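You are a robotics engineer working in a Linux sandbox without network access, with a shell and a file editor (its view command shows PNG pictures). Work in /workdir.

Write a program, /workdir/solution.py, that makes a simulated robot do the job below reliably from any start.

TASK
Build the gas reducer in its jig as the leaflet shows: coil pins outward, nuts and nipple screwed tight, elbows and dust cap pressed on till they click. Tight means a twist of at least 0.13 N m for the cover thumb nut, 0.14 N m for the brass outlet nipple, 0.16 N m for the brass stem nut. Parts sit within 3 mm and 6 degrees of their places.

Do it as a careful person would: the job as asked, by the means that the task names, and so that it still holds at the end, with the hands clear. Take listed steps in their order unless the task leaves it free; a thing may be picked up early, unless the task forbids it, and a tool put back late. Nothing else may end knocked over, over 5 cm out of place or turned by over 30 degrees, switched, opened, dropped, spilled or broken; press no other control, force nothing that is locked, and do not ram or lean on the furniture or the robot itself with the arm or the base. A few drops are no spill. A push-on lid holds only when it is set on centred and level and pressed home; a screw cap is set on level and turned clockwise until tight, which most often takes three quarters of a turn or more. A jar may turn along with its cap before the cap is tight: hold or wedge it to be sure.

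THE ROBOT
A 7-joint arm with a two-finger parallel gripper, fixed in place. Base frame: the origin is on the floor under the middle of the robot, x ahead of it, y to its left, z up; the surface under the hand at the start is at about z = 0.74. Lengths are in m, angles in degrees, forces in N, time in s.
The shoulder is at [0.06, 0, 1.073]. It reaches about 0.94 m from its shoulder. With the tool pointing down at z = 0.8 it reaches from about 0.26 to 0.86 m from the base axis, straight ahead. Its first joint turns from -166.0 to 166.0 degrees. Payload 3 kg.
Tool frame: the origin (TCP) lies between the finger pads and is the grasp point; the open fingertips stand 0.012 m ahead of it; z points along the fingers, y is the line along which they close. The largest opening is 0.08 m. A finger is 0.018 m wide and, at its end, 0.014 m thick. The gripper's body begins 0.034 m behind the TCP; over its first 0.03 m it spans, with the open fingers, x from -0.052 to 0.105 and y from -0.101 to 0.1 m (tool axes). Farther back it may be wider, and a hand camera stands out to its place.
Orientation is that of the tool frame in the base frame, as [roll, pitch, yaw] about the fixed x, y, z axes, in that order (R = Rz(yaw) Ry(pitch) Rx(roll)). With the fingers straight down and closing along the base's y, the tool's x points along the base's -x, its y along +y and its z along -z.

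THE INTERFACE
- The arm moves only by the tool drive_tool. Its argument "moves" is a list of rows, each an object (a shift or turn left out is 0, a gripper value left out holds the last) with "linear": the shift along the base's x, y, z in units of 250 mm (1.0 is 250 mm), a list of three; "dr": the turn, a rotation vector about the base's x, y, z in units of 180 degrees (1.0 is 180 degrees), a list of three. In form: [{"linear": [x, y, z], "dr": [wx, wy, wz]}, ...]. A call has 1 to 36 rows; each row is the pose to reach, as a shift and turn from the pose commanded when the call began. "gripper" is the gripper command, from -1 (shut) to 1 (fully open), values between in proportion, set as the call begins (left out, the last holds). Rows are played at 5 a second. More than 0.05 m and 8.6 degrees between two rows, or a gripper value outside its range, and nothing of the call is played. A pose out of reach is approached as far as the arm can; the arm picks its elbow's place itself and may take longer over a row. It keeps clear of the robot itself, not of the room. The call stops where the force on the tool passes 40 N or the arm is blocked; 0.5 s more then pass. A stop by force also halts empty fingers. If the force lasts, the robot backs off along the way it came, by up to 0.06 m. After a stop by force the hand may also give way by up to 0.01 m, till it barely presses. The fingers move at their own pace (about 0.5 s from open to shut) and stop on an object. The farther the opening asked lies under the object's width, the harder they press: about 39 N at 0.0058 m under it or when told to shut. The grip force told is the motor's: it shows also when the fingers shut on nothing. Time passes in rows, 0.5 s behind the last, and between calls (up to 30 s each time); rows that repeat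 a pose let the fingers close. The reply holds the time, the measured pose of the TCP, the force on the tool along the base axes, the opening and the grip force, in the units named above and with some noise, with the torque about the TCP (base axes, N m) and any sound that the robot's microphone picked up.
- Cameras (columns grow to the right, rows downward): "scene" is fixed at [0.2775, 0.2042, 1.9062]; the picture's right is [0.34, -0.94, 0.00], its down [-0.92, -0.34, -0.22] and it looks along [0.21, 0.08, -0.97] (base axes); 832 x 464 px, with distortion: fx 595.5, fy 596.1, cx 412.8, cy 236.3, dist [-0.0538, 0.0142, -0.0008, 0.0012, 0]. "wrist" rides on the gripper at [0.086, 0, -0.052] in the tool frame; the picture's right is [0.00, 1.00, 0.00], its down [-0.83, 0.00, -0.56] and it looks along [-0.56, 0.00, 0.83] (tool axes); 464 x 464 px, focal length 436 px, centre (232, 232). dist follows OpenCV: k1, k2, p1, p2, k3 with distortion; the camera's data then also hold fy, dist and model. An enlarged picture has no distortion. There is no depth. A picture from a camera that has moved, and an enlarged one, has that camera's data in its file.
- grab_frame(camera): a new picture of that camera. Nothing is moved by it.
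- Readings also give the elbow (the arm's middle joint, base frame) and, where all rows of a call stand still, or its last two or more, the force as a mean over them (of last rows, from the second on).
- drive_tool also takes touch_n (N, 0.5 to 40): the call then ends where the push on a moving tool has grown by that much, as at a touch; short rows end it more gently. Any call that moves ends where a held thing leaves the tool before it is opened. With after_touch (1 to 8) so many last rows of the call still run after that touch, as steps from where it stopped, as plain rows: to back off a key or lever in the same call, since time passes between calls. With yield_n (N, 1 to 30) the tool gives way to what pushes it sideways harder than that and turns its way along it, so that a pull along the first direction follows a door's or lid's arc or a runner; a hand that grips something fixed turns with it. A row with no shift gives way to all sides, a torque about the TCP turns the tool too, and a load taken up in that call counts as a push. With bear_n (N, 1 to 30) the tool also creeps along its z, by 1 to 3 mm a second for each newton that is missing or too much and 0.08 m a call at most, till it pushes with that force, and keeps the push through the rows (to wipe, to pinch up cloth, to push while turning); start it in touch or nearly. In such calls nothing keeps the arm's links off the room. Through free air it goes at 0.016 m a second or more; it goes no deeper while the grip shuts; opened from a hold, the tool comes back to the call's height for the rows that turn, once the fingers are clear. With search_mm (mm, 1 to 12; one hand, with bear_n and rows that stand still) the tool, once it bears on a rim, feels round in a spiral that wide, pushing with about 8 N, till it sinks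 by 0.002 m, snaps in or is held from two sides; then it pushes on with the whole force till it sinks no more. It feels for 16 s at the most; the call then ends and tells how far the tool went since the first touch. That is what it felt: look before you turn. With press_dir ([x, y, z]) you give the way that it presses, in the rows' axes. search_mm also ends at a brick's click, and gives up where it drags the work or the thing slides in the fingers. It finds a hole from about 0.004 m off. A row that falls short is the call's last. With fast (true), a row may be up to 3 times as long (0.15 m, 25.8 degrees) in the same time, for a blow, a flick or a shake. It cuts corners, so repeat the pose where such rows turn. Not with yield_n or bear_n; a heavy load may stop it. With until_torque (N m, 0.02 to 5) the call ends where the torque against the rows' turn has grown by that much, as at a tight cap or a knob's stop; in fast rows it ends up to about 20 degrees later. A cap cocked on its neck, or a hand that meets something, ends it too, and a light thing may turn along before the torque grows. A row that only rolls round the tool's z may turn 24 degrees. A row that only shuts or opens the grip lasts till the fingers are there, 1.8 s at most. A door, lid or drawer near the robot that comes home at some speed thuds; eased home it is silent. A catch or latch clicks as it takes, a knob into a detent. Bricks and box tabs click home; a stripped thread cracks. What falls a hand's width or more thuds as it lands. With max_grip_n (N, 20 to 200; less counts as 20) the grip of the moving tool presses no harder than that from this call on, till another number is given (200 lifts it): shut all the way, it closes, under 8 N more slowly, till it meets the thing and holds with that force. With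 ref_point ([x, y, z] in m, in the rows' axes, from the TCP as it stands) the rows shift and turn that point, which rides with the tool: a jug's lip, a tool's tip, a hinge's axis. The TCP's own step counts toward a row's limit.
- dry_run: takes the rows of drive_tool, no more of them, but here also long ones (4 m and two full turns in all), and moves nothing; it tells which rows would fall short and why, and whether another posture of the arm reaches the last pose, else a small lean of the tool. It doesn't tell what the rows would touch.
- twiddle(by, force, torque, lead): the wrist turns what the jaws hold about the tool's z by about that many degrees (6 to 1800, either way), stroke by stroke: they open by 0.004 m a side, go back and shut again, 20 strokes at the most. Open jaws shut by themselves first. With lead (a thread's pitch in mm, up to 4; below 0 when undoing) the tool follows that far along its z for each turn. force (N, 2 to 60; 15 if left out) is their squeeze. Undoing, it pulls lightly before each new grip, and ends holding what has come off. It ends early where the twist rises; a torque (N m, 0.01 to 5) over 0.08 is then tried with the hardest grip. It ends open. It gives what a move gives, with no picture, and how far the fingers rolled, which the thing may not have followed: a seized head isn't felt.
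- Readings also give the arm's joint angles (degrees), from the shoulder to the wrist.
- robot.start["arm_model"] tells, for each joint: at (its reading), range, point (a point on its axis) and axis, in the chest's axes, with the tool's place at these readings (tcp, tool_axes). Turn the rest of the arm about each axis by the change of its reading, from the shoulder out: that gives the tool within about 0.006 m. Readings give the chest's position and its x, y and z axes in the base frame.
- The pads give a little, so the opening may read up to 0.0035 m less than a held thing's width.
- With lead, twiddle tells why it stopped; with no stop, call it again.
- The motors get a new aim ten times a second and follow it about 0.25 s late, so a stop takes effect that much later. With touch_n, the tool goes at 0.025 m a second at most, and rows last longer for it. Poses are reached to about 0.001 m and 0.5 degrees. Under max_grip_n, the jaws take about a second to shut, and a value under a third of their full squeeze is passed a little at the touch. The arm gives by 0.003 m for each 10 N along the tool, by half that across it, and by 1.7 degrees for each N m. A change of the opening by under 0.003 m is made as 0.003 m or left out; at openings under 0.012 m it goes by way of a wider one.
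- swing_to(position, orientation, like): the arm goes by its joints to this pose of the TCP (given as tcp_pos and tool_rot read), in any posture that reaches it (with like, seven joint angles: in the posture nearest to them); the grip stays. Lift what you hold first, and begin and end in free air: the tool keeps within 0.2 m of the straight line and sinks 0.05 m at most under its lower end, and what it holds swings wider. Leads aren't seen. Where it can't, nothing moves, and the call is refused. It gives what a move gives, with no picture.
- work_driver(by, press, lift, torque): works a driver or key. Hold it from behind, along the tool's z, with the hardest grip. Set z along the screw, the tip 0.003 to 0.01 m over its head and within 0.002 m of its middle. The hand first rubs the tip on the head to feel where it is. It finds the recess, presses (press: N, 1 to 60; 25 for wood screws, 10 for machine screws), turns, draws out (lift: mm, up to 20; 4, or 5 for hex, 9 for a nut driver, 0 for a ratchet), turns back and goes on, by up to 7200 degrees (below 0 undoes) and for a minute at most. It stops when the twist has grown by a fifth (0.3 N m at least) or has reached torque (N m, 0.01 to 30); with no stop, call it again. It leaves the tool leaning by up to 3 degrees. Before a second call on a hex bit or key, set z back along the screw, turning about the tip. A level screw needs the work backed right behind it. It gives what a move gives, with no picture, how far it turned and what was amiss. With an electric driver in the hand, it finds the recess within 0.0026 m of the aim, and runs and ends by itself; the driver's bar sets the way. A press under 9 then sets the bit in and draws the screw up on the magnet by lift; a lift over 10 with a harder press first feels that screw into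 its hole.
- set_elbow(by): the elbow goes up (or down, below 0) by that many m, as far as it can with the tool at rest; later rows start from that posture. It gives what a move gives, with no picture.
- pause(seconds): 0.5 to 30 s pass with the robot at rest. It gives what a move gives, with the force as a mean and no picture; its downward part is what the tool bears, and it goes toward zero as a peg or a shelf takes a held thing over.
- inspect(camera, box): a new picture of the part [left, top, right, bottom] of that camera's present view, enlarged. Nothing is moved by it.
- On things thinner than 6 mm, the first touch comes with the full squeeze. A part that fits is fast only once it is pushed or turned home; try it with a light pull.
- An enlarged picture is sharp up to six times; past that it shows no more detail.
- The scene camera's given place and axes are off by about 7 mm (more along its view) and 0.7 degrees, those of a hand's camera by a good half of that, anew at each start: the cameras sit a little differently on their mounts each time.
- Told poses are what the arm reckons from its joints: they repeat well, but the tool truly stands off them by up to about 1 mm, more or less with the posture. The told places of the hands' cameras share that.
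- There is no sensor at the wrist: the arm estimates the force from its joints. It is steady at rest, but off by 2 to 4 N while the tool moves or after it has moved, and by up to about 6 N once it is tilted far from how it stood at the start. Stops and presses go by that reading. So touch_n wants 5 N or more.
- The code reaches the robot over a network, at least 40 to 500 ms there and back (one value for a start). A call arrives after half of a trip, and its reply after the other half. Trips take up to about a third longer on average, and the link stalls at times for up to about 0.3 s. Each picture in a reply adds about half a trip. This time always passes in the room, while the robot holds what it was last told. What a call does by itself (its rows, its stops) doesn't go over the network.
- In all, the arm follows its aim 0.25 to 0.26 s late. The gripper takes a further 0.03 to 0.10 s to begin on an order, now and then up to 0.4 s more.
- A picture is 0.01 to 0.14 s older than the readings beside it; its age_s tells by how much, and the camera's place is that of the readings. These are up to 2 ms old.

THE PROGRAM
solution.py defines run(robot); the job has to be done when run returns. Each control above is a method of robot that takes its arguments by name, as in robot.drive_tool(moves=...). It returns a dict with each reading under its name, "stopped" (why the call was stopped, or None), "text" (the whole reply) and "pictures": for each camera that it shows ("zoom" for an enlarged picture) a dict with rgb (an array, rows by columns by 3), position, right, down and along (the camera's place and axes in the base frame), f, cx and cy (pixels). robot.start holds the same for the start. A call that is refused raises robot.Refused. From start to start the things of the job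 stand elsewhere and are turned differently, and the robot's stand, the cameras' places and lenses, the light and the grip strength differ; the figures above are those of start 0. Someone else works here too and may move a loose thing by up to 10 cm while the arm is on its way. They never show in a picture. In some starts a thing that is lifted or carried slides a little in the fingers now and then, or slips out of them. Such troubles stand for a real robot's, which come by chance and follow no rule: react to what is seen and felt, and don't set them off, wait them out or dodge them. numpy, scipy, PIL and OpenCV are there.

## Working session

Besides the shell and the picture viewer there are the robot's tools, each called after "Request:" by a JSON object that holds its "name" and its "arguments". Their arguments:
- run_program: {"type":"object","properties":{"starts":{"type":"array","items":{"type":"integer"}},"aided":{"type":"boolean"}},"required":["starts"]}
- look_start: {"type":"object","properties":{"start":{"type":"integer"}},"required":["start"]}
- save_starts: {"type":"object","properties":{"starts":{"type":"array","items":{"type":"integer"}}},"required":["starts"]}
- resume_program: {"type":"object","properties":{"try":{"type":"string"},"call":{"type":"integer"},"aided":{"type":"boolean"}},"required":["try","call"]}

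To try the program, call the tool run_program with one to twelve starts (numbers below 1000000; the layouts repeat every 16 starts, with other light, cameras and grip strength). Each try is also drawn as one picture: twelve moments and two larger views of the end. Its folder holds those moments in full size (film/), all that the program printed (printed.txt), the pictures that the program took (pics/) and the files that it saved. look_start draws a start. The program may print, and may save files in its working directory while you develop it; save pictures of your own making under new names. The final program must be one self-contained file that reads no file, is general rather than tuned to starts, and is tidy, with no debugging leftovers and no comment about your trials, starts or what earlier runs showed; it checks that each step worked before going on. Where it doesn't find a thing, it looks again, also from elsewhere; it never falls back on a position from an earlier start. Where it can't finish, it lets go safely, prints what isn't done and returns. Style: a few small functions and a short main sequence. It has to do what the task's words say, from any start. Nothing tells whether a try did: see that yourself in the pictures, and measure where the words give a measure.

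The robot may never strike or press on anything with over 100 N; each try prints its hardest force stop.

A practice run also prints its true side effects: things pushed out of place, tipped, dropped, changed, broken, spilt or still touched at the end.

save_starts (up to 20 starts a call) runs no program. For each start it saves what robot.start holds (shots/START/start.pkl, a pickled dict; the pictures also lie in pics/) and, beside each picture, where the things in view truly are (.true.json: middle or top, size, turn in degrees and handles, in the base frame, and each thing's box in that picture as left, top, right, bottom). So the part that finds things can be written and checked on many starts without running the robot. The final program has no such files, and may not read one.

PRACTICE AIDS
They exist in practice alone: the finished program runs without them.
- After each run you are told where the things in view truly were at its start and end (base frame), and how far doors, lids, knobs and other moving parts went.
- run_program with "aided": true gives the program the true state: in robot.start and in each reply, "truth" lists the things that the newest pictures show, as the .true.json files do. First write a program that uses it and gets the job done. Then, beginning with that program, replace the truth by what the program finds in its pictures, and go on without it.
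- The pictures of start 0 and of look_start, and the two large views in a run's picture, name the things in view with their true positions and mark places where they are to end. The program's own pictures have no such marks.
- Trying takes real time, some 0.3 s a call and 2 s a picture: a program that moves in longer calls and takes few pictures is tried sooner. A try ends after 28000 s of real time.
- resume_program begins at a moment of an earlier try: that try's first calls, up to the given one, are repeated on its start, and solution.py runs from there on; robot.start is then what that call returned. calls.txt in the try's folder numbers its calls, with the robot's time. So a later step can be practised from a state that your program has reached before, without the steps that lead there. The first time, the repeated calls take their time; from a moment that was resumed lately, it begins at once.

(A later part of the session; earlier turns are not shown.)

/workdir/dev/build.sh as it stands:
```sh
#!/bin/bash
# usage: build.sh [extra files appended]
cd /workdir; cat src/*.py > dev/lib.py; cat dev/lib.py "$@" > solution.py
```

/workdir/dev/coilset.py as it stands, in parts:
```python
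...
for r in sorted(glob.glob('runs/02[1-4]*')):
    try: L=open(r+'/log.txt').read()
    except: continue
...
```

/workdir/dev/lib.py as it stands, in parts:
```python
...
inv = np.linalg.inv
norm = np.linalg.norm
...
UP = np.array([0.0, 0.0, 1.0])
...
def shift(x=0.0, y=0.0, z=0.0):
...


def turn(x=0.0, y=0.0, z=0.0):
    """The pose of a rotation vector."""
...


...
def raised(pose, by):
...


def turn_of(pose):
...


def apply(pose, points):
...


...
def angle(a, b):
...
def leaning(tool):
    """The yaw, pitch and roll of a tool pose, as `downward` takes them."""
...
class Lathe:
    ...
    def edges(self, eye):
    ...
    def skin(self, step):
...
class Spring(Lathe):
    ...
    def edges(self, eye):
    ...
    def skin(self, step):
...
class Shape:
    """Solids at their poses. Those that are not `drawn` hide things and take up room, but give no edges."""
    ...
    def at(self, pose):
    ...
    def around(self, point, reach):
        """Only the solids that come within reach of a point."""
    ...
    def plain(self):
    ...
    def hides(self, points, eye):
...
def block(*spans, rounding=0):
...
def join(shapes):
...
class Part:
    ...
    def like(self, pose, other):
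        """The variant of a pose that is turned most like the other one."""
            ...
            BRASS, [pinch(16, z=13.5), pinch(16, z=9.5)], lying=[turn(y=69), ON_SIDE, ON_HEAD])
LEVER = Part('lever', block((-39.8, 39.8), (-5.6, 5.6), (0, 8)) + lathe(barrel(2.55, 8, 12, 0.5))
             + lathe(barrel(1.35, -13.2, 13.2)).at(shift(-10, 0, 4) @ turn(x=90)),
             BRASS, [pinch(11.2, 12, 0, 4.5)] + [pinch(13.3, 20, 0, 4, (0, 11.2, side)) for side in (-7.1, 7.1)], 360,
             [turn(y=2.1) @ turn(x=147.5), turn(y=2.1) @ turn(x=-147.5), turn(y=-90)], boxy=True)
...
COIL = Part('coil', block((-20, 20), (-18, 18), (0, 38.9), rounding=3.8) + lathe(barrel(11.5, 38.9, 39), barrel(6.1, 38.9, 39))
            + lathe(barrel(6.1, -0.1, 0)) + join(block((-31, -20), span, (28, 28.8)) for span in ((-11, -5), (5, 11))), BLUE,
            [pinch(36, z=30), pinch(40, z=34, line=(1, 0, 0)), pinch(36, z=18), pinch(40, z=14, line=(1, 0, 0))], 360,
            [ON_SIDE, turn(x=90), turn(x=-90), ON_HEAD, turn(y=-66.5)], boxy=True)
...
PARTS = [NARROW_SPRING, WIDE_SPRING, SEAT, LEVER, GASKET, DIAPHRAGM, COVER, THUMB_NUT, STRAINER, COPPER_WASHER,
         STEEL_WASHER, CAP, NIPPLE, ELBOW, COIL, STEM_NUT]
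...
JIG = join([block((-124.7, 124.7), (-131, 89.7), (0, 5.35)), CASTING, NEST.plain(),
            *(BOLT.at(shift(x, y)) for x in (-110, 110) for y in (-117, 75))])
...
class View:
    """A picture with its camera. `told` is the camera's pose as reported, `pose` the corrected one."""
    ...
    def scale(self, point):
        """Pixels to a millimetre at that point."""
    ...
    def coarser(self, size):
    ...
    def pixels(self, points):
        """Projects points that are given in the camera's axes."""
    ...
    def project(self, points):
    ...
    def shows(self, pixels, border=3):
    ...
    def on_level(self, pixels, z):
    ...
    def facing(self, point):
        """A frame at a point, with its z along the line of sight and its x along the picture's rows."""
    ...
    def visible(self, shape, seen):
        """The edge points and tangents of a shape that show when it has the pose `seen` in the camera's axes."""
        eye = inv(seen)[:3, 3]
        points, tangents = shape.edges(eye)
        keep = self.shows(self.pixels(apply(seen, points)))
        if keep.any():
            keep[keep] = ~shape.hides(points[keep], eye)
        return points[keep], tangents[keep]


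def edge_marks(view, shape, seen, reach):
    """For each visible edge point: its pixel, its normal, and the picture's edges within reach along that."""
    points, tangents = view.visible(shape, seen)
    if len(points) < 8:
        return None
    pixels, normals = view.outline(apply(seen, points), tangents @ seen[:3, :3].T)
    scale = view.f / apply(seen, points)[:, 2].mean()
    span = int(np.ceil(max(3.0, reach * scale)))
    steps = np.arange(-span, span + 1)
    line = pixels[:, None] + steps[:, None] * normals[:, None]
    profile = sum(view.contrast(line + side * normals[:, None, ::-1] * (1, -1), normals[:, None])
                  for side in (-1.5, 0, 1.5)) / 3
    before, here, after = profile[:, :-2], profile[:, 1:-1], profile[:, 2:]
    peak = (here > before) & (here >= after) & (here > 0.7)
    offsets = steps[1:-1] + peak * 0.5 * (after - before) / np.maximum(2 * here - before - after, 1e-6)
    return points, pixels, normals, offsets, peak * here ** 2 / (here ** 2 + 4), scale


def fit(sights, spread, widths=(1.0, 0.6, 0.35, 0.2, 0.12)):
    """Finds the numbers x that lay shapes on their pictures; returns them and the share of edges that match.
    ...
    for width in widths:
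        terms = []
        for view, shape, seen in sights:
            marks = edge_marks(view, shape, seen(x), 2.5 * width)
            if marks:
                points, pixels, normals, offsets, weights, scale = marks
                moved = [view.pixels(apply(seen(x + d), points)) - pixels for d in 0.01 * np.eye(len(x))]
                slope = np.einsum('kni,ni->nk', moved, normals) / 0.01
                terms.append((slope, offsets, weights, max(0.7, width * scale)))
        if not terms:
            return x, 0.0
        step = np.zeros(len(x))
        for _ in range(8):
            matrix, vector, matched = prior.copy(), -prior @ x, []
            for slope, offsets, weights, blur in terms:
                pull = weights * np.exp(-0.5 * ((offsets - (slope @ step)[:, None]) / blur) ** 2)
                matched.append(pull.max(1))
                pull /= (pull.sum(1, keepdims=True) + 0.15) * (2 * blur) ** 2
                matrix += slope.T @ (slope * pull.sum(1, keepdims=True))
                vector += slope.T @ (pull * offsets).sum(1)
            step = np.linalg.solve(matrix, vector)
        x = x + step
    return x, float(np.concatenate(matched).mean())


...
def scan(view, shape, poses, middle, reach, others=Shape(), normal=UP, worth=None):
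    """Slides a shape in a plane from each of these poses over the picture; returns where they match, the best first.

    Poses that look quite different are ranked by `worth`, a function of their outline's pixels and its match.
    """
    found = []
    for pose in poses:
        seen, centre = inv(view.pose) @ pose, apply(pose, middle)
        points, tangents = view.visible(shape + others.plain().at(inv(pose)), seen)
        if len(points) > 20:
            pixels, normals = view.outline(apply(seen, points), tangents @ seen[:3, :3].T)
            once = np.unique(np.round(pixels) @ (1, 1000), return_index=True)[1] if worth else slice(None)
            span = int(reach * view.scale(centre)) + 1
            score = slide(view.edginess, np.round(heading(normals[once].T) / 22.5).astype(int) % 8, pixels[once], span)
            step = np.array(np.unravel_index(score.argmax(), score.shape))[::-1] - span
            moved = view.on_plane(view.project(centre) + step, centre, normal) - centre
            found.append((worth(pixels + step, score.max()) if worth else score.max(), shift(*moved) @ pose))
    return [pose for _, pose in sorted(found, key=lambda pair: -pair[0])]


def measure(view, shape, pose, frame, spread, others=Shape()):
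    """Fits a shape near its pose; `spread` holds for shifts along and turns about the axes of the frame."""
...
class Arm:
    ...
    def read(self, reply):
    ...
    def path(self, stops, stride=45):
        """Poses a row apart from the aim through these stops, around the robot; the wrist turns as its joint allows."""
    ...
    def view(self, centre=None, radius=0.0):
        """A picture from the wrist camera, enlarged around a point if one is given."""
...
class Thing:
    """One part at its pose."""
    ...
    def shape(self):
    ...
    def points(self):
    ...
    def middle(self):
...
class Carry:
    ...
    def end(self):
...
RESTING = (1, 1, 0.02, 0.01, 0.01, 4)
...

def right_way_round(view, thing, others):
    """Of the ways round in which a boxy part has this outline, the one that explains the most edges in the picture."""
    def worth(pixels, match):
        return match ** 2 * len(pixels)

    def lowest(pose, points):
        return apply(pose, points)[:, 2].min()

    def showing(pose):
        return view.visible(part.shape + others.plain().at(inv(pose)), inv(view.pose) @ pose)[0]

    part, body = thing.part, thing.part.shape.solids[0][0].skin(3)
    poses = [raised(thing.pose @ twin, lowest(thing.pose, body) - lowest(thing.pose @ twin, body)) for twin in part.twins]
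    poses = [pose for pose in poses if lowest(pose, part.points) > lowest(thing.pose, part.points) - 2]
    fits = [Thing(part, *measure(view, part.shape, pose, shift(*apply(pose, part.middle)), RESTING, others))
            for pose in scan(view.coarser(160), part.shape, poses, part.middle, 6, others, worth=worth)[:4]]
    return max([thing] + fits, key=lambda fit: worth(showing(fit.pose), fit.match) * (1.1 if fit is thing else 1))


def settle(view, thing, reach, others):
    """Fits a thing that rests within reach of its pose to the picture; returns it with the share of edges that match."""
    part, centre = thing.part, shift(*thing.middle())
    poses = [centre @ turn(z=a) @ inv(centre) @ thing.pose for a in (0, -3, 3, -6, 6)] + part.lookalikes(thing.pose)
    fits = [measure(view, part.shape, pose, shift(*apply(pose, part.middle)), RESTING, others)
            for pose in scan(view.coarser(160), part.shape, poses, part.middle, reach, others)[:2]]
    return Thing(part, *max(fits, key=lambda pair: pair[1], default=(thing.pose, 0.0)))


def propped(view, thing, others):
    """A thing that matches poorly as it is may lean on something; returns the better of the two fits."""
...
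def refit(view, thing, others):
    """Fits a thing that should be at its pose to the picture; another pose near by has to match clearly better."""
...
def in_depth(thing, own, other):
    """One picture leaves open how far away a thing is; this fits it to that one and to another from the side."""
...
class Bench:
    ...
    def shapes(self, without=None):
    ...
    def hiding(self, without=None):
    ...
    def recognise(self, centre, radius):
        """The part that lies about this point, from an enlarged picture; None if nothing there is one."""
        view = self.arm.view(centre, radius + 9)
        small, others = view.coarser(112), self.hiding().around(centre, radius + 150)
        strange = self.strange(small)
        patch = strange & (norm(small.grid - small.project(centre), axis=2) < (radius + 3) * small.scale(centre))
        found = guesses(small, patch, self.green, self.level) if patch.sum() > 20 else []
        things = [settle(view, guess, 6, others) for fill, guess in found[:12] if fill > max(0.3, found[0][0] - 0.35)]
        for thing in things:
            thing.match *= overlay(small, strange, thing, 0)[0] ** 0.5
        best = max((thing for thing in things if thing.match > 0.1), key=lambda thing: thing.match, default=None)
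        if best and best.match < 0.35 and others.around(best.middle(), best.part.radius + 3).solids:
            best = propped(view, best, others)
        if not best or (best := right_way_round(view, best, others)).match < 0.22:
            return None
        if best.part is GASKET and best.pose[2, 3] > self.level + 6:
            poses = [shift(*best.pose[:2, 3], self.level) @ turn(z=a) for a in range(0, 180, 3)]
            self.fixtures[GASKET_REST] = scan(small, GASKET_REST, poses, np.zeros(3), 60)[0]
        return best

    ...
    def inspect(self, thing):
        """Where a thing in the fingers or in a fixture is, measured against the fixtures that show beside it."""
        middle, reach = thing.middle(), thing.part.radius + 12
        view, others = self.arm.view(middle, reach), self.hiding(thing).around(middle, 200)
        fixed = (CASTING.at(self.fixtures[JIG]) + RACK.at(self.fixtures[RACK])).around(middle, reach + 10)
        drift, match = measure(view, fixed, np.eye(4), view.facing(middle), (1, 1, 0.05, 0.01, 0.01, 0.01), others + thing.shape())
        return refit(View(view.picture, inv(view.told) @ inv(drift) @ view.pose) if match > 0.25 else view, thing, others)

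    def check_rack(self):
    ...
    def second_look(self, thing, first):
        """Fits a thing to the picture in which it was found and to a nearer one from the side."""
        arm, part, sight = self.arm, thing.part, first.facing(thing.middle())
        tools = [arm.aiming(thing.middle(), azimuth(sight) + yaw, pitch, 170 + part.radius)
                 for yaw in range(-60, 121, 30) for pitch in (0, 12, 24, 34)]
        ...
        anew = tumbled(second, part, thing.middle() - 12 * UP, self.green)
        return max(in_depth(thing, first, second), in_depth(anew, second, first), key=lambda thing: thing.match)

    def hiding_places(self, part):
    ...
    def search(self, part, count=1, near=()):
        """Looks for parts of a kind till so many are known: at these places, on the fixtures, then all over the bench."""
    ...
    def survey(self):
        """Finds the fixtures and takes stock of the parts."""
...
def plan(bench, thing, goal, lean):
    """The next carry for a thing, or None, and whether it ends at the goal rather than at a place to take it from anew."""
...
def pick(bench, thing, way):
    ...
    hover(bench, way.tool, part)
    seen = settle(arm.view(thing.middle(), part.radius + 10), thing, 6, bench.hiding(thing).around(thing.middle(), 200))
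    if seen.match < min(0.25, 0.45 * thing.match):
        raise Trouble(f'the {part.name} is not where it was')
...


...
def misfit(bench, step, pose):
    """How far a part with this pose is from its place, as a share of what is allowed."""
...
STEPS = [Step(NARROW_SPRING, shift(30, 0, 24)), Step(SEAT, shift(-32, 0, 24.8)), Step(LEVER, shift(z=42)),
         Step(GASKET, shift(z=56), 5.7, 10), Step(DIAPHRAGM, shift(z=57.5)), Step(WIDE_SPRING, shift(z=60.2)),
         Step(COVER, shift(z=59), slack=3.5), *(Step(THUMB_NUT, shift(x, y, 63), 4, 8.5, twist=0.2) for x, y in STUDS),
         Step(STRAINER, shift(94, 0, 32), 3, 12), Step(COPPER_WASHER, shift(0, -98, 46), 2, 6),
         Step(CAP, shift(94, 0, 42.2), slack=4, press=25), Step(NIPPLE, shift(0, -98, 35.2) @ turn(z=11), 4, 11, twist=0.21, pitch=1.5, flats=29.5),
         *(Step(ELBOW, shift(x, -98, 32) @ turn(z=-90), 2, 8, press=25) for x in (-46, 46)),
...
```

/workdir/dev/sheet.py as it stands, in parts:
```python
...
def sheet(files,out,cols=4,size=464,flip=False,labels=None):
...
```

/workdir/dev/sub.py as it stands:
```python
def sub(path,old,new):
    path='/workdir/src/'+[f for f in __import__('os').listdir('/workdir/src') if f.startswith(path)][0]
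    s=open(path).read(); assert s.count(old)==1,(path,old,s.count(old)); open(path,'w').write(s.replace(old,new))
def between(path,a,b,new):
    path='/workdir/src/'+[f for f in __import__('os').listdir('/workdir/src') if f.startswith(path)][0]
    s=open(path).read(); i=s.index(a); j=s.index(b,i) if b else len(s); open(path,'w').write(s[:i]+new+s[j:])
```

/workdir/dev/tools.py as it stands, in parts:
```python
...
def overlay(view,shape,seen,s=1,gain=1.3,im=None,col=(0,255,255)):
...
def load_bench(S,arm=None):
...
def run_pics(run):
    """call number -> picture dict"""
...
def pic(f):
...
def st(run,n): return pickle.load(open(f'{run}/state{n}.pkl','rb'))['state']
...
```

View /tmp/s.png

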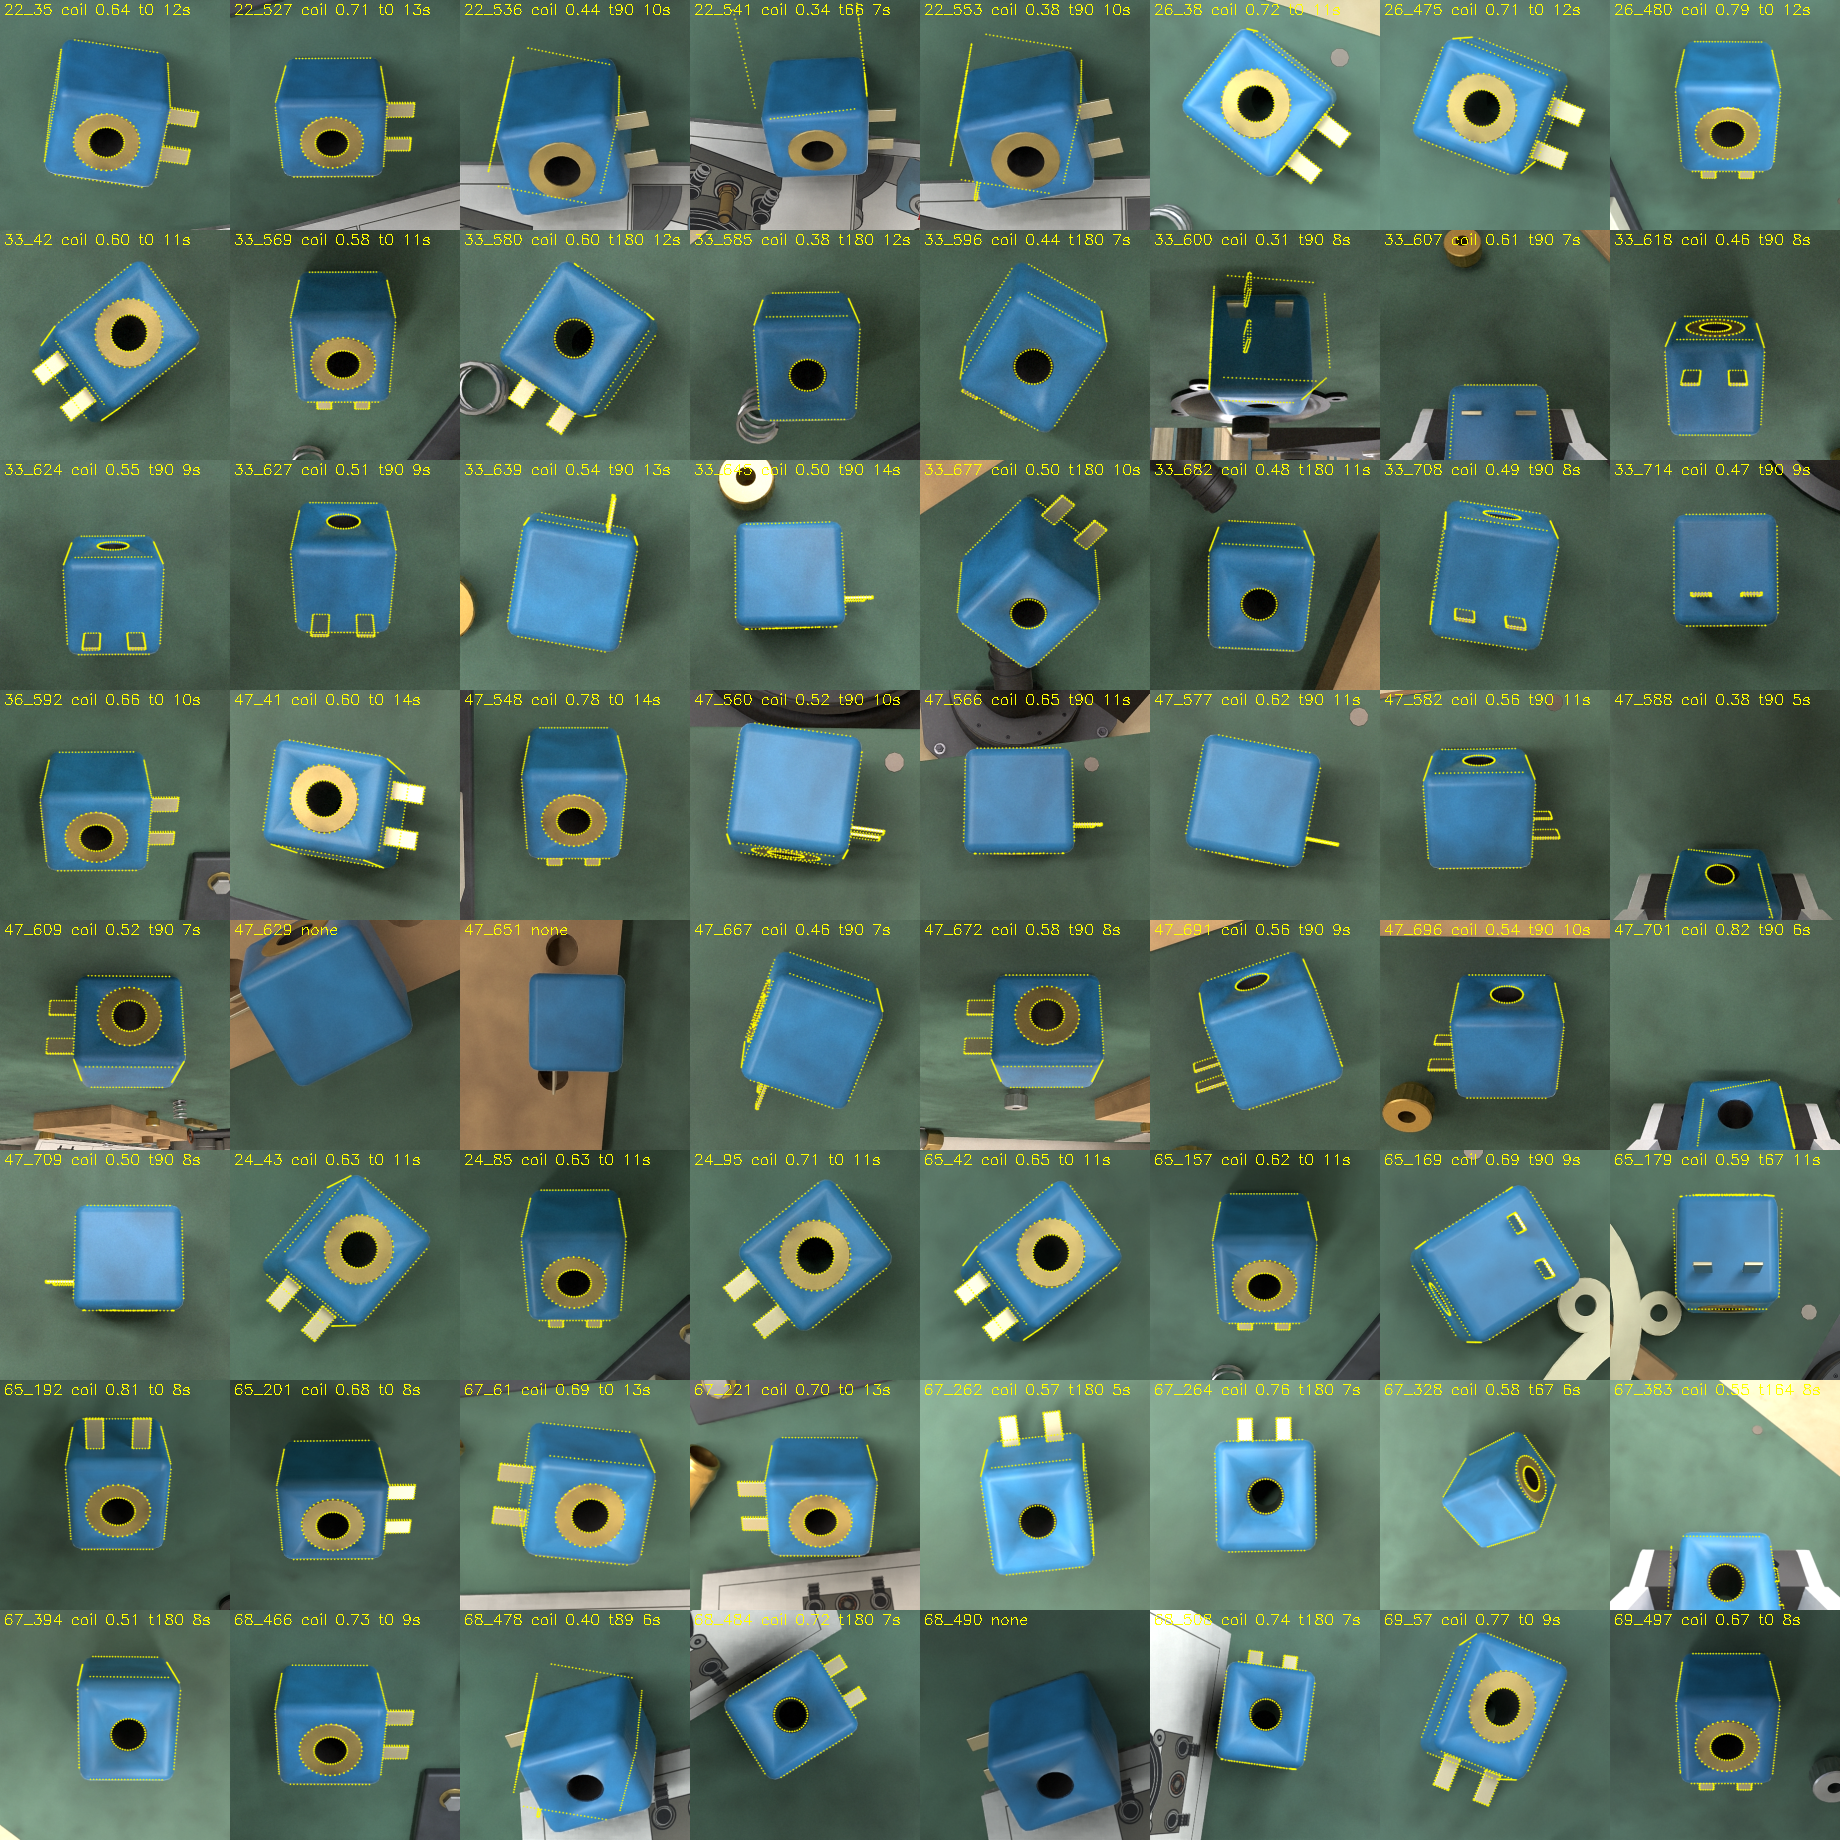

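```bash
cd /workdir; python3 - <<'E'
import sys; sys.path.insert(0,'dev')
from sub import *
between('g','def right_way_round','def settle','''def right_way_round(view, things, others):
    """Of the ways round in which a boxy part has one of these outlines, the one that explains the most edges."""
    def worth(pixels, match):
        return match ** 2 * len(pixels)

    def lowest(pose, points):
        return apply(pose, points)[:, 2].min()

    def showing(pose):
        return view.visible(part.shape + others.plain().at(inv(pose)), inv(view.pose) @ pose)[0]

    part, poses = things[0].part, []
    body = part.shape.solids[0][0].skin(3)
    for thing, twin in itertools.product(things, part.twins):
        pose = raised(thing.pose @ twin, lowest(thing.pose, body) - lowest(thing.pose @ twin, body))
        poses += [pose] if lowest(pose, part.points) > lowest(thing.pose, part.points) - 2 else []
    fits = [Thing(part, *measure(view, part.shape, pose, shift(*apply(pose, part.middle)), RESTING, others))
            for pose in scan(view.coarser(160), part.shape, poses, part.middle, 6, others, worth=worth)[:6]]
    return max(things[:1] + fits, key=lambda fit: worth(showing(fit.pose), fit.match) * (1.1 if fit is things[0] else 1))


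''')
sub('g','''        best = max((thing for thing in things if thing.match > 0.1), key=lambda thing: thing.match, default=None)
        if best and best.match < 0.35 and others.around(best.middle(), best.part.radius + 3).solids:
            best = propped(view, best, others)
        if not best or (best := right_way_round(view, best, others)).match < 0.22:
            return None
''','''        if not (things := sorted((thing for thing in things if thing.match > 0.1), key=lambda thing: -thing.match)):
            return None
        best = right_way_round(view, [thing for thing in things[:3] if thing.part is things[0].part], others)
        if best.match < 0.35 and others.around(best.middle(), best.part.radius + 3).solids:
            best = propped(view, best, others)
        if best.match < 0.22:
            return None
''')
sub('d','''        keep = self.shows(self.pixels(apply(seen, points)))
        if keep.any():
            keep[keep] = ~shape.hides(points[keep], eye)
        return points[keep], tangents[keep]''','''        keep = self.shows(self.pixels(apply(seen, points)))
        if keep.any():
            keep[keep] = ~shape.hides(points[keep], eye)
        return points[keep], tangents[keep]''')
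sub('d','''                terms.append((slope, offsets, weights, max(0.7, width * scale)))''','''                terms.append((slope, offsets, weights, max(0.7, width * scale), distinct(pixels / scale)))''')
sub('d','''            for slope, offsets, weights, blur in terms:''','''            for slope, offsets, weights, blur, once in terms:''')
sub('d','''matched.append(pull.max(1))''','''matched.append(pull.max(1)[once])''')
sub('d','''np.unique(np.round(pixels) @ (1, 1000), return_index=True)[1] if worth else slice(None)''','''distinct(pixels) if worth else slice(None)''')
sub('d','''def edge_marks(''','''def distinct(places):
    """The index of one place out of each square of a grid, so that edges that fall together count once."""
    return np.unique(np.round(places) @ (1, 1000), return_index=True)[1]


def edge_marks(''')
sub('g','''        return view.visible(part.shape + others.plain().at(inv(pose)), inv(view.pose) @ pose)[0]
''','''        points, _ = view.visible(part.shape + others.plain().at(inv(pose)), inv(view.pose) @ pose)
        return distinct(view.project(apply(pose, points)) / view.scale(pose[:3, 3]))
''')
E
bash dev/build.sh
cat > dev/recreg.py <<'E'
# regression of recognitions: recreg.py run_dir...
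import sys,pickle,time; sys.path.insert(0,'/workdir/dev')
from tools import *
from multiprocessing import Pool
def one_(path):
    d=pickle.load(open(path+'/survey.pkl','rb')); b=load_bench(d['state']); out=[]
    for n,r in enumerate(d['recs']):
        b.things=[Thing(next(p for p in PARTS if p.name==k),p) for k,p in r['things']]; b.arm.pose=r['pose']; b.green=r['green']
        b.arm.view=lambda c,rad:View(r['pic'],b.arm.correction)
        t=b.recognise(r['centre'],r['radius']); g=r['got']
        same=(t is None)==(g is None) and (t is None or t.part.name==g[0] and norm(t.middle()-apply(g[1],t.part.middle))<2 and norm(turn_of(t.part.like(t.pose,g[1])@inv(g[1])))<10)
        out.append((path,n,same,g and (g[0],round(g[2],2),round(angle(g[1][:3,2],UP))),t and (t.part.name,round(t.match,2),round(angle(t.pose[:3,2],UP)))))
    return out
if __name__=='__main__':
    with Pool(2) as p: R=sum(p.map(one_,sys.argv[1:],1),[])
    for r in R:
        if not r[2]: print(r)
    for part in PARTS:
        m=np.array([(r[3][1],r[4][1]) for r in R if r[2] and r[3] and r[3][0]==part.name])
        if len(m): print(part.name,len(m),'old',m[:,0].mean().round(2),m[:,0].min(),'new',m[:,1].mean().round(2),m[:,1].min())
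E
time timeout 570 python3 dev/recreg.py runs/024_start6[4-9] runs/024_start7[01]
```

```text
('runs/024_start64', 1, np.False_, ('strainer', 0.47, 90), ('strainer', 0.47, 90))
narrow spring 8 old 0.37 0.31 new 0.37 0.32
wide spring 8 old 0.39 0.35 new 0.39 0.33
valve seat 8 old 0.75 0.51 new 0.75 0.55
lever 8 old 0.53 0.4 new 0.52 0.39
gasket 6 old 0.75 0.65 new 0.68 0.61
diaphragm 8 old 0.72 0.68 new 0.71 0.66
cover 8 old 0.58 0.46 new 0.57 0.45
thumb nut 32 old 0.57 0.43 new 0.55 0.44
strainer 7 old 0.63 0.57 new 0.66 0.53
dust cap 8 old 0.5 0.38 new 0.56 0.41
nipple 8 old 0.55 0.41 new 0.58 0.45
elbow 15 old 0.55 0.39 new 0.58 0.42
coil 8 old 0.63 0.56 new 0.62 0.5
stem nut 8 old 0.71 0.62 new 0.71 0.63
real	4m13.175s
user	8m10.215s
sys	0m1.078s
```

```bash
cd /workdir; python3 - <<'E'
import sys; sys.path.insert(0,'dev')
from sub import *
sub('g','''        return refit(View(view.picture, inv(view.told) @ inv(drift) @ view.pose) if match > 0.25 else view, thing, others)
''','''        view = View(view.picture, inv(view.told) @ inv(drift) @ view.pose) if match > 0.25 else view
        seen = refit(view, thing, others)
        return right_way_round(view, [seen], others) if thing.held is None else seen
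''')
sub('g','''        return max(in_depth(thing, first, second), in_depth(anew, second, first), key=lambda thing: thing.match)
''','''        best = max(in_depth(thing, first, second), in_depth(anew, second, first), key=lambda thing: thing.match)
        return right_way_round(second, [best], Shape())
''')
sub('h','''    seen = settle(arm.view(thing.middle(), part.radius + 10), thing, 6, bench.hiding(thing).around(thing.middle(), 200))
''','''    view, others = arm.view(thing.middle(), part.radius + 10), bench.hiding(thing).around(thing.middle(), 200)
    seen = right_way_round(view, [settle(view, thing, 6, others)], others)
''')
E
bash dev/build.sh
cat > dev/checktest.py <<'E'
import sys,time; sys.path.insert(0,'/workdir/dev')
from tools import *
from multiprocessing import Pool
def cases(runs,names):
    for r in runs:
        L=open(r+'/log.txt').read().split('\n'); P=run_pics(r)
        for i,l in enumerate(L):
            if l.startswith('DONE') and (name:=' '.join(l.split()[1:-1])) in names:
                nxt=next((x for x in L[i:] if x.startswith('== plan')),None)
                if nxt and not any('rec m' in x for x in L[i:L.index(nxt,i)]):
                    n=int(re.search(r'# (\d+)',nxt).group(1)); yield r,name,n
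def one_(c):
    r,name,n=c; S=st(r,n); b=load_bench(S); P=run_pics(r)
    th=[t for t in b.things if t.part.name==name and t.fitted][-1]
    best=None
    for call,f in P.items():
        if 'zoom' in f:
            v=View(pic(f),S['corr'])
            if norm((v.told@inv(S['mount'])-S['pose'])[:3,3])<1.5: best=v
    if best is None: return None
    v=best; b.arm.pose=v.told@inv(S['mount']); b.arm.view=lambda c,rad:v
    t=b.inspect(th); step=next(s for s in STEPS if s.part is th.part)
    return overlay(v,t.part.shape+b.hiding(th).plain().at(inv(t.pose)),inv(v.pose)@t.pose),'%s %.2f mis %.2f'%(r[-2:],t.match,misfit(b,step,t.pose))
if __name__=='__main__':
    L=list(cases(sys.argv[2:],sys.argv[1].split(',')))
    with Pool(2) as p: R=[r for r in p.map(one_,L,1) if r]
    print([r[1] for r in R]); sheet([r[0] for r in R],'/tmp/s.png',8,230,labels=[r[1] for r in R])
E
time timeout 570 python3 dev/checktest.py lever,coil runs/021* runs/024*
```

```text
['16 0.76 mis 0.13', '17 0.42 mis 0.28', '17 0.63 mis 0.15', '19 0.63 mis 0.15', '21 0.52 mis 1.28', '21 0.65 mis 0.11', '22 0.74 mis 0.21', '24 0.44 mis 0.35', '24 0.65 mis 0.20', '25 0.56 mis 0.12', '26 0.44 mis 0.15', '26 0.70 mis 0.11', '27 0.48 mis 0.13', '27 0.63 mis 0.10', '28 0.53 mis 0.23', '28 0.76 mis 0.17', '30 0.48 mis 0.13', '30 0.74 mis 0.09', '31 0.50 mis 1.32', '31 0.68 mis 0.20', '64 0.37 mis 2.27', '65 0.72 mis 0.11', '65 0.60 mis 0.20', '67 0.71 mis 35.88', '69 0.69 mis 0.11', '70 0.03 mis 35.28', '71 0.68 mis 0.10', '71 0.53 mis 0.11', '74 0.40 mis 2.62']
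real	1m37.288s
user	3m6.243s
sys	0m0.995s
```

View /tmp/s.png

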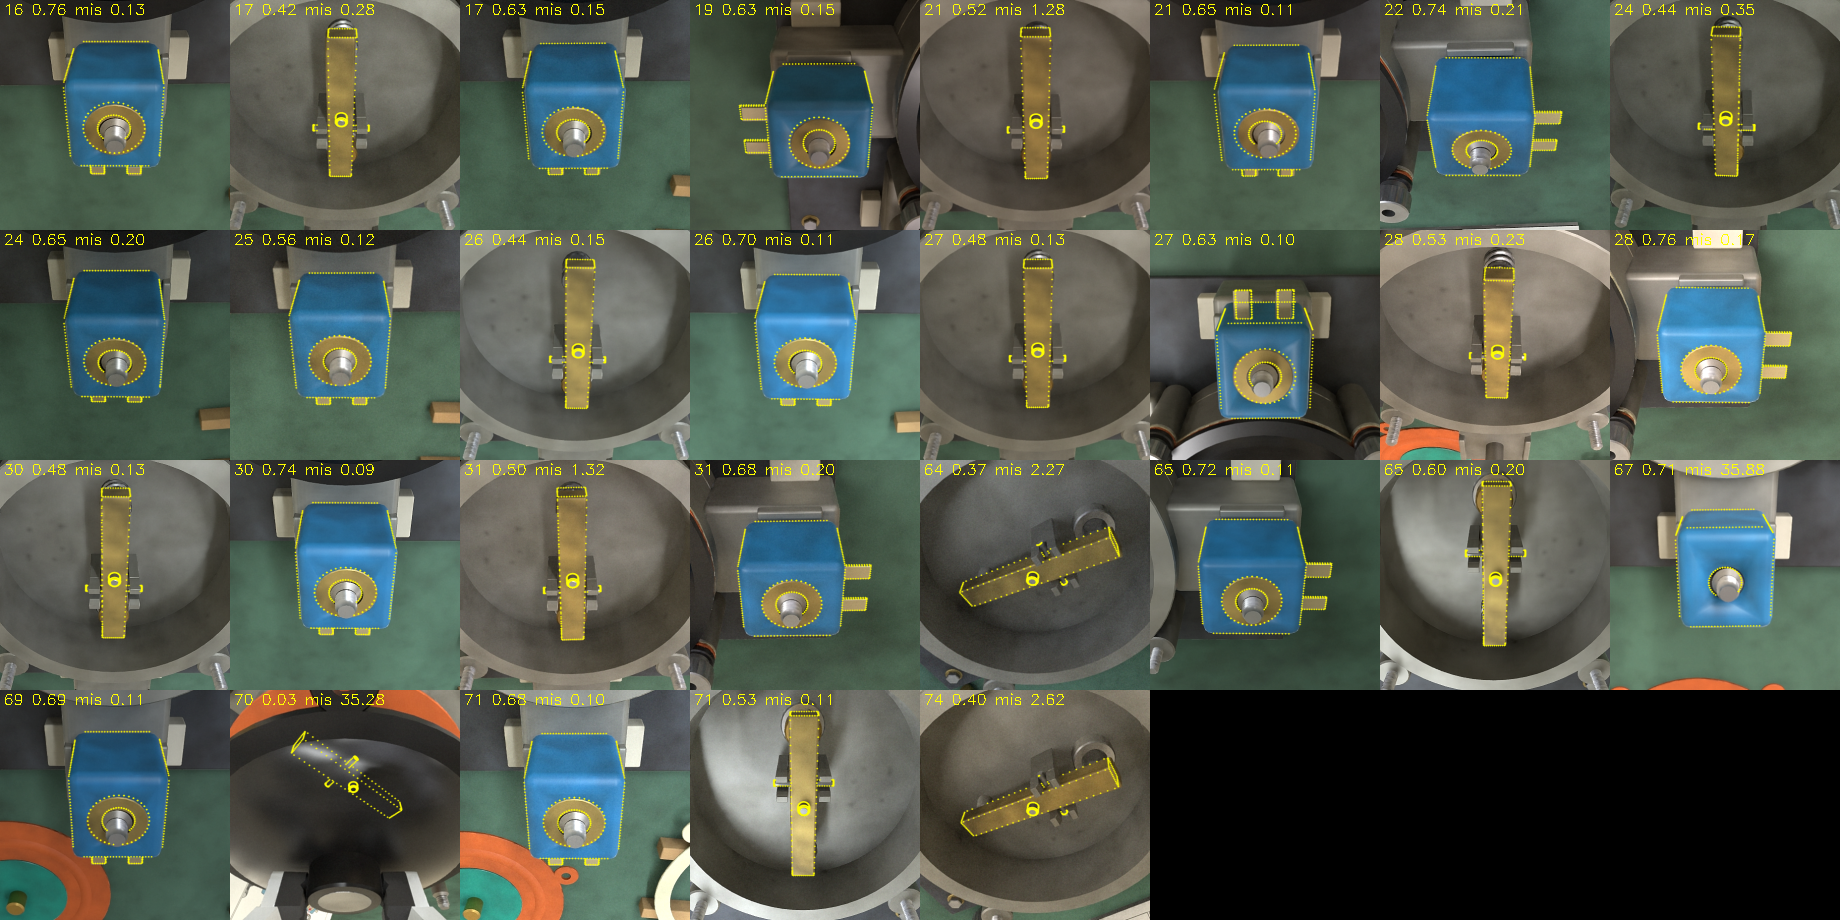

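```bash
cd /workdir; for s in 21 31 17; do grep -B3 'DONE lever' runs/021_start$s/log.txt | grep check; done; cat > /tmp/t.py <<'E'
import sys; sys.path.insert(0,'/workdir/dev')
import checktest,lib
from tools import *
_m=lib.measure
def m(view,shape,pose,frame,spread,others=Shape()):
    o,x=_m(view,shape,pose,frame,spread,others)
    if shape is LEVER.shape:
        global J; d=inv(J)@o; print(spread,d[:3,3],turn_of(d),round(x,2))
    return o,x
lib.measure=m
for c in checktest.cases(['runs/021_start21','runs/021_start31','runs/021_start17'],['lever']):
    J=st(c[0],c[2])['fix']['JIG']; print(checktest.one_(c)[1])
E
python3 /tmp/t.py
```

```text
   m47 check d [ 0. -0.  0.] [ 0.   0.6 -0.2] drift [ 0.1  0.3 -0. ] matches [0.48 0.41 0.44 0.45]
   m34 check d [0.1 0.1 0.1] [ 0.6  0.5 -0.1] drift [-0.4 -0.2 -0.3] matches [0.48 0.41 0.41 0.45]
   m34 check d [ 0.2 -0.7  0.1] [-0.1  0.6  0.5] drift [-0.3 -0.5 -0.2] matches [0.41 0.45 0.47 0.43]
(1, 1, 0.05, 1, 1, 1) [ 0.09  0.02 41.99] [ 0.02 -0.64  0.21] 0.45
(1, 1, 1, 3, 2, 2) [ 1.78  0.12 43.95] [ 0.32 -1.26  0.71] 0.47
(1, 1, 1, 3, 2, 2) [ 2.36  0.2  44.67] [ 0.78 -1.68  0.65] 0.52
(1, 1, 0.02, 0.01, 0.01, 4) [ 2.36  0.21 44.67] [ 0.78 -1.68  0.64] 0.52
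(1, 1, 0.02, 0.01, 0.01, 4) [ 2.36  0.21 44.67] [   2.63    1.22 -179.34] 0.43
21 0.52 mis 1.28
(1, 1, 0.05, 1, 1, 1) [ 0.2  -0.07 41.9 ] [ 0.65 -0.5   0.06] 0.38
(1, 1, 1, 3, 2, 2) [ 0.95 -0.01 42.8 ] [ 0.81 -0.74  0.14] 0.42
(1, 1, 1, 3, 2, 2) [ 2.48  0.24 44.73] [ 1.59 -1.79  0.38] 0.5
(1, 1, 0.02, 0.01, 0.01, 4) [ 2.48  0.26 44.73] [ 1.59 -1.79  0.38] 0.49
(1, 1, 0.02, 0.01, 0.01, 4) [ 2.48  0.24 44.73] [   2.81    2.49 -179.53] 0.44
31 0.50 mis 1.32
(1, 1, 0.05, 1, 1, 1) [ 0.22  0.71 41.87] [-0.09 -0.61 -0.5 ] 0.42
(1, 1, 1, 3, 2, 2) [ 1.96  0.58 43.76] [-0.88 -1.19  0.09] 0.48
(1, 1, 1, 3, 2, 2) [ 2.24  0.74 44.1 ] [-0.08 -1.4  -0.08] 0.48
(1, 1, 0.02, 0.01, 0.01, 4) [ 0.19  0.71 41.87] [-0.09 -0.61 -0.49] 0.43
(1, 1, 0.02, 0.01, 0.01, 4) [ 0.18  0.75 41.87] [ -0.95   0.14 179.43] 0.35
17 0.42 mis 0.28
```

```bash
cd /workdir; cat > /tmp/t.py <<'E'
import sys; sys.path.insert(0,'/workdir/dev')
import checktest,lib
from tools import *
_m=lib.measure; ims=[]
def m(view,shape,pose,frame,spread,others=Shape()):
    o,x=_m(view,shape,pose,frame,spread,others)
    if shape is LEVER.shape and spread[2]!=0.02:
        im=overlay(view,shape+others.plain().at(inv(o)),inv(view.pose)@o,s=2.4); ims.append(im[:,400:720])
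        if spread[2]==0.05: ims.insert(-1,cv2.resize(np.clip(view.rgb[...,::-1]*1.6,0,255).astype(np.uint8),None,fx=2.4,fy=2.4,interpolation=cv2.INTER_CUBIC)[:,400:720])
    return o,x
lib.measure=m
for c in checktest.cases(['runs/021_start21'],['lever']): checktest.one_(c)
cv2.imwrite('/tmp/s.png',np.hstack([ims[0],ims[1],ims[3]])[60:920])
E
python3 /tmp/t.py; ls runs/021_start21 | grep -v '^m\|state\|tumb\|chg'; grep -i 'lever' runs/021_start21/*.txt | grep -v '^runs/021_start21/log' | head; ls shots | head -3; python3 - <<'E'
import json,glob
for f in glob.glob('/workdir/shots/*/pics/*scene.true.json')[:3]:
    d=json.load(open(f)); 
    for t in (d if isinstance(d,list) else d.get('things',[])):
        if 'lever' in str(t): print(t)
E
```

```text
calib.pkl
calls.txt
film
film.png
log.txt
pics
printed.txt
solution.py
survey.pkl
0
1
10
{'name': 'narrow lever spring', 'centre': [0.553, 0.013, 0.749], 'size': [0.014, 0.014, 0.018], 'yaw': -18.0, 'tilt': 0, 'foot_top_z': [0.74, 0.758], 'box': [467, 391, 477, 404]}
{'name': 'rocker lever', 'centre': [0.459, 0.165, 0.746], 'size': [0.08, 0.026, 0.012], 'yaw': 17.0, 'tilt': 0, 'foot_top_z': [0.74, 0.752], 'box': [407, 316, 450, 328]}
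{'name': 'narrow lever spring', 'centre': [0.666, 0.387, 0.749], 'size': [0.014, 0.014, 0.018], 'yaw': 121.0, 'tilt': 0, 'foot_top_z': [0.74, 0.758]}
{'name': 'rocker lever', 'centre': [0.697, -0.179, 0.746], 'size': [0.08, 0.026, 0.012], 'yaw': 138.0, 'tilt': 0, 'foot_top_z': [0.74, 0.752], 'box': [611, 288, 648, 300]}
{'name': 'narrow lever spring', 'centre': [0.555, 0.499, 0.749], 'size': [0.014, 0.014, 0.018], 'yaw': 112.0, 'tilt': 0, 'foot_top_z': [0.74, 0.758], 'box': [423, 144, 428, 152]}
{'name': 'rocker lever', 'centre': [0.441, 0.138, 0.746], 'size': [0.08, 0.026, 0.012], 'yaw': 23.0, 'tilt': 0, 'foot_top_z': [0.74, 0.752], 'box': [430, 289, 458, 319]}
```

View /tmp/s.png

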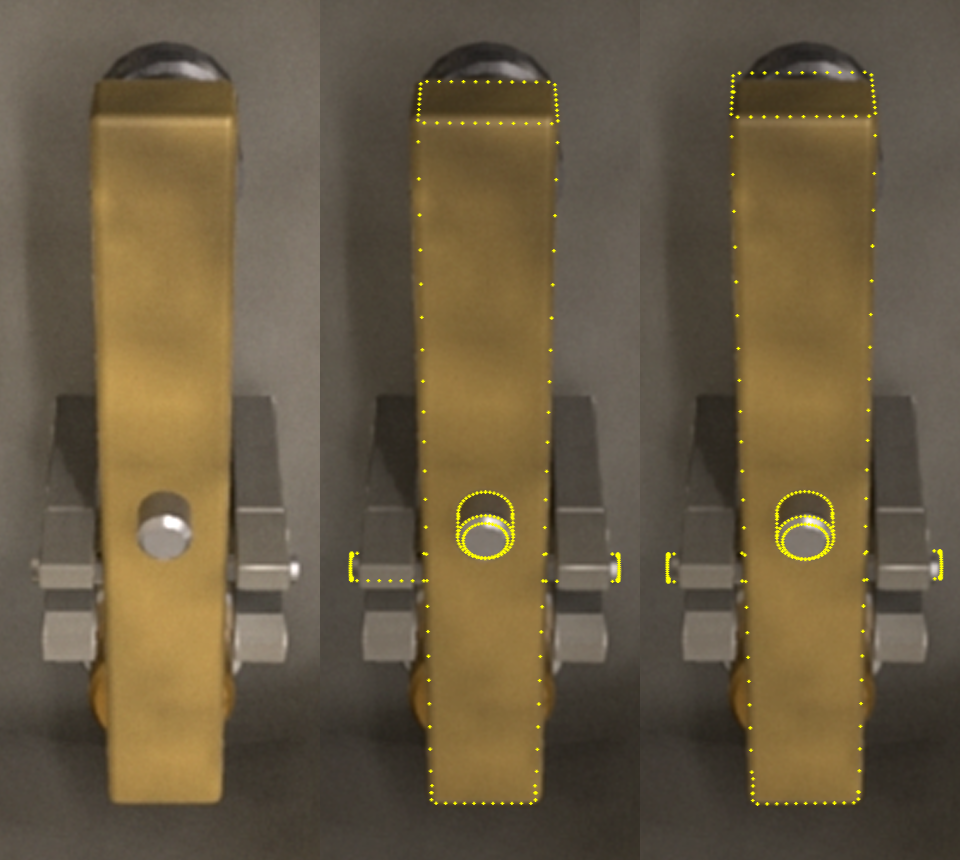

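```bash
cd /workdir; cat > /tmp/t.py <<'E'
import sys; sys.path.insert(0,'/workdir/dev')
import checktest,lib
from tools import *
from multiprocessing import Pool
data=[]
for r,name,n in checktest.cases(sorted(glob.glob('runs/021*'))+['runs/024_start65','runs/024_start71'],['lever']):
    S=st(r,n); b=load_bench(S); th=[t for t in b.things if t.part is LEVER][-1]
    for call,f in run_pics(r).items():
        if 'zoom' in f and call<200:
            v=View(pic(f),S['corr'])
            if norm((v.told@inv(S['mount'])-S['pose'])[:3,3])<1.5: data.append(('check',v,th.pose,b.shapes(th).around(th.middle(),100))); break
for r in sorted(glob.glob('runs/021*')):
    d=pickle.load(open(r+'/survey.pkl','rb'))
    for x in d['recs']:
        if x['got'] and x['got'][0]=='lever': data.append(('rec',View(x['pic'],d['state']['corr']),x['got'][1],Shape()))
def test(a):
    L,W,R=a; shape=block((-L,L),(-W,W),(0,8),rounding=R)+Shape(LEVER.shape.solids[1:]); out={'check':[],'rec':[]}
    for kind,v,pose,others in data:
        fr=v.facing(pose[:3,3]); ms=[]
        for d in (0,-3.5,3.5):
            p,m=measure(v,shape,shift(*d*fr[:3,2])@pose,fr,(1,1,1 if d else .05,1,1,1),others); ms.append(m)
        out[kind].append(ms)
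    return a,{k:(np.mean(v,0),round(float(np.max(np.array(v)[:,1:].max(1)-np.array(v)[:,0])),2)) for k,v in out.items()}
with Pool(2) as p:
    for r in p.map(test,[(39.8,5.6,0),(39.9,5.75,0),(40,5.9,0),(39.8,5.85,0),(40,6,.5),(40,6,.8),(40,6,1.1)],1): print(r)
E
python3 /tmp/t.py
```

```text
((39.8, 5.6, 0), {'check': (array([0.45, 0.5 , 0.44]), 0.09), 'rec': (array([0.55, 0.55, 0.55]), 0.1)})
((39.9, 5.75, 0), {'check': (array([0.52, 0.56, 0.5 ]), 0.09), 'rec': (array([0.54, 0.54, 0.56]), 0.12)})
((40, 5.9, 0), {'check': (array([0.58, 0.56, 0.56]), 0.02), 'rec': (array([0.48, 0.48, 0.52]), 0.11)})
((39.8, 5.85, 0), {'check': (array([0.56, 0.55, 0.55]), 0.06), 'rec': (array([0.52, 0.52, 0.54]), 0.07)})
((40, 6, 0.5), {'check': (array([0.56, 0.55, 0.56]), 0.02), 'rec': (array([0.38, 0.39, 0.41]), 0.07)})
((40, 6, 0.8), {'check': (array([0.58, 0.56, 0.58]), 0.03), 'rec': (array([0.45, 0.44, 0.48]), 0.08)})
((40, 6, 1.1), {'check': (array([0.55, 0.56, 0.58]), 0.09), 'rec': (array([0.48, 0.47, 0.5 ]), 0.08)})
```

```bash
cd /workdir; python3 - <<'E'
import sys; sys.path.insert(0,'dev')
from sub import *
sub('c','block((-39.8, 39.8), (-5.6, 5.6), (0, 8))','block((-39.9, 39.9), (-5.87, 5.87), (0, 8))')
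E
bash dev/build.sh; cat > /tmp/t.py <<'E'
import sys,time; sys.path.insert(0,'/workdir/dev')
from tools import *
r='runs/024_start67'; S=pickle.load(open(r+'/survey.pkl','rb'))['state']; ims=[];labs=[]; got=[]
for call,f in run_pics(r).items():
    if 'zoom' in f and call>480:
        b=load_bench(S); b.things=[t for t in b.things if t.part not in (LEVER,COIL)]
        v=View(pic(f),S['corr']); b.arm.pose=v.told@inv(S['mount']); b.arm.view=lambda c,rad:v
        c=v.on_level(v.centre,b.level+8)
        if norm(c[:2]-(711,-66))<14 and len(ims)<12:
            t=b.recognise(c,41)
            ims.append(overlay(v,t.part.shape,inv(v.pose)@t.pose) if t else v.rgb[...,::-1].copy()); labs.append('%d '%call+('%s %.2f t%.0f'%(t.part.name,t.match,angle(t.pose[:3,2],UP)) if t else 'none'))
            if t: got.append(t)
sheet(ims,'/tmp/s.png',6,300,labels=labs); print(labs)
goal=b.fixtures[JIG]@STEPS[2].place
for yaw in range(0,360,60):
  for spot in ((711,-66),(450,170)):
    t=Thing(LEVER,shift(*spot,b.level)@turn(z=yaw)@LEVER.rests[1]); b.things.append(t); out=[]
    for k in range(4):
        way,final=plan(b,t,goal,25)
        if not way: out.append('NO WAY'); break
        out.append('%s w%.0f e%.0f tilt%.0f %s>%s'%(final,way.width,way.effort,angle(way.target[:3,2],UP),leaning(way.tool)[1:].round(),leaning(way.end())[1:].round()))
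        t.pose=way.target
        if final: break
    print(yaw,out); b.things.pop()
E
time python3 /tmp/t.py
```

```text
['498 steel washer 0.49 t0', '579 lever 0.38 t147', '580 none', '592 lever 0.50 t147', '600 none', '603 lever 0.48 t147', '618 lever 0.44 t147', '629 lever 0.56 t147', '635 lever 0.43 t147', '638 lever 0.45 t147', '640 none', '644 lever 0.47 t147']
0 ['NO WAY']
0 ['NO WAY']
60 ['NO WAY']
60 ['NO WAY']
120 ['NO WAY']
120 ['NO WAY']
180 ['NO WAY']
180 ['NO WAY']
240 ['NO WAY']
240 ['NO WAY']
300 ['NO WAY']
300 ['NO WAY']
real	0m40.391s
user	0m42.030s
sys	0m0.422s
```

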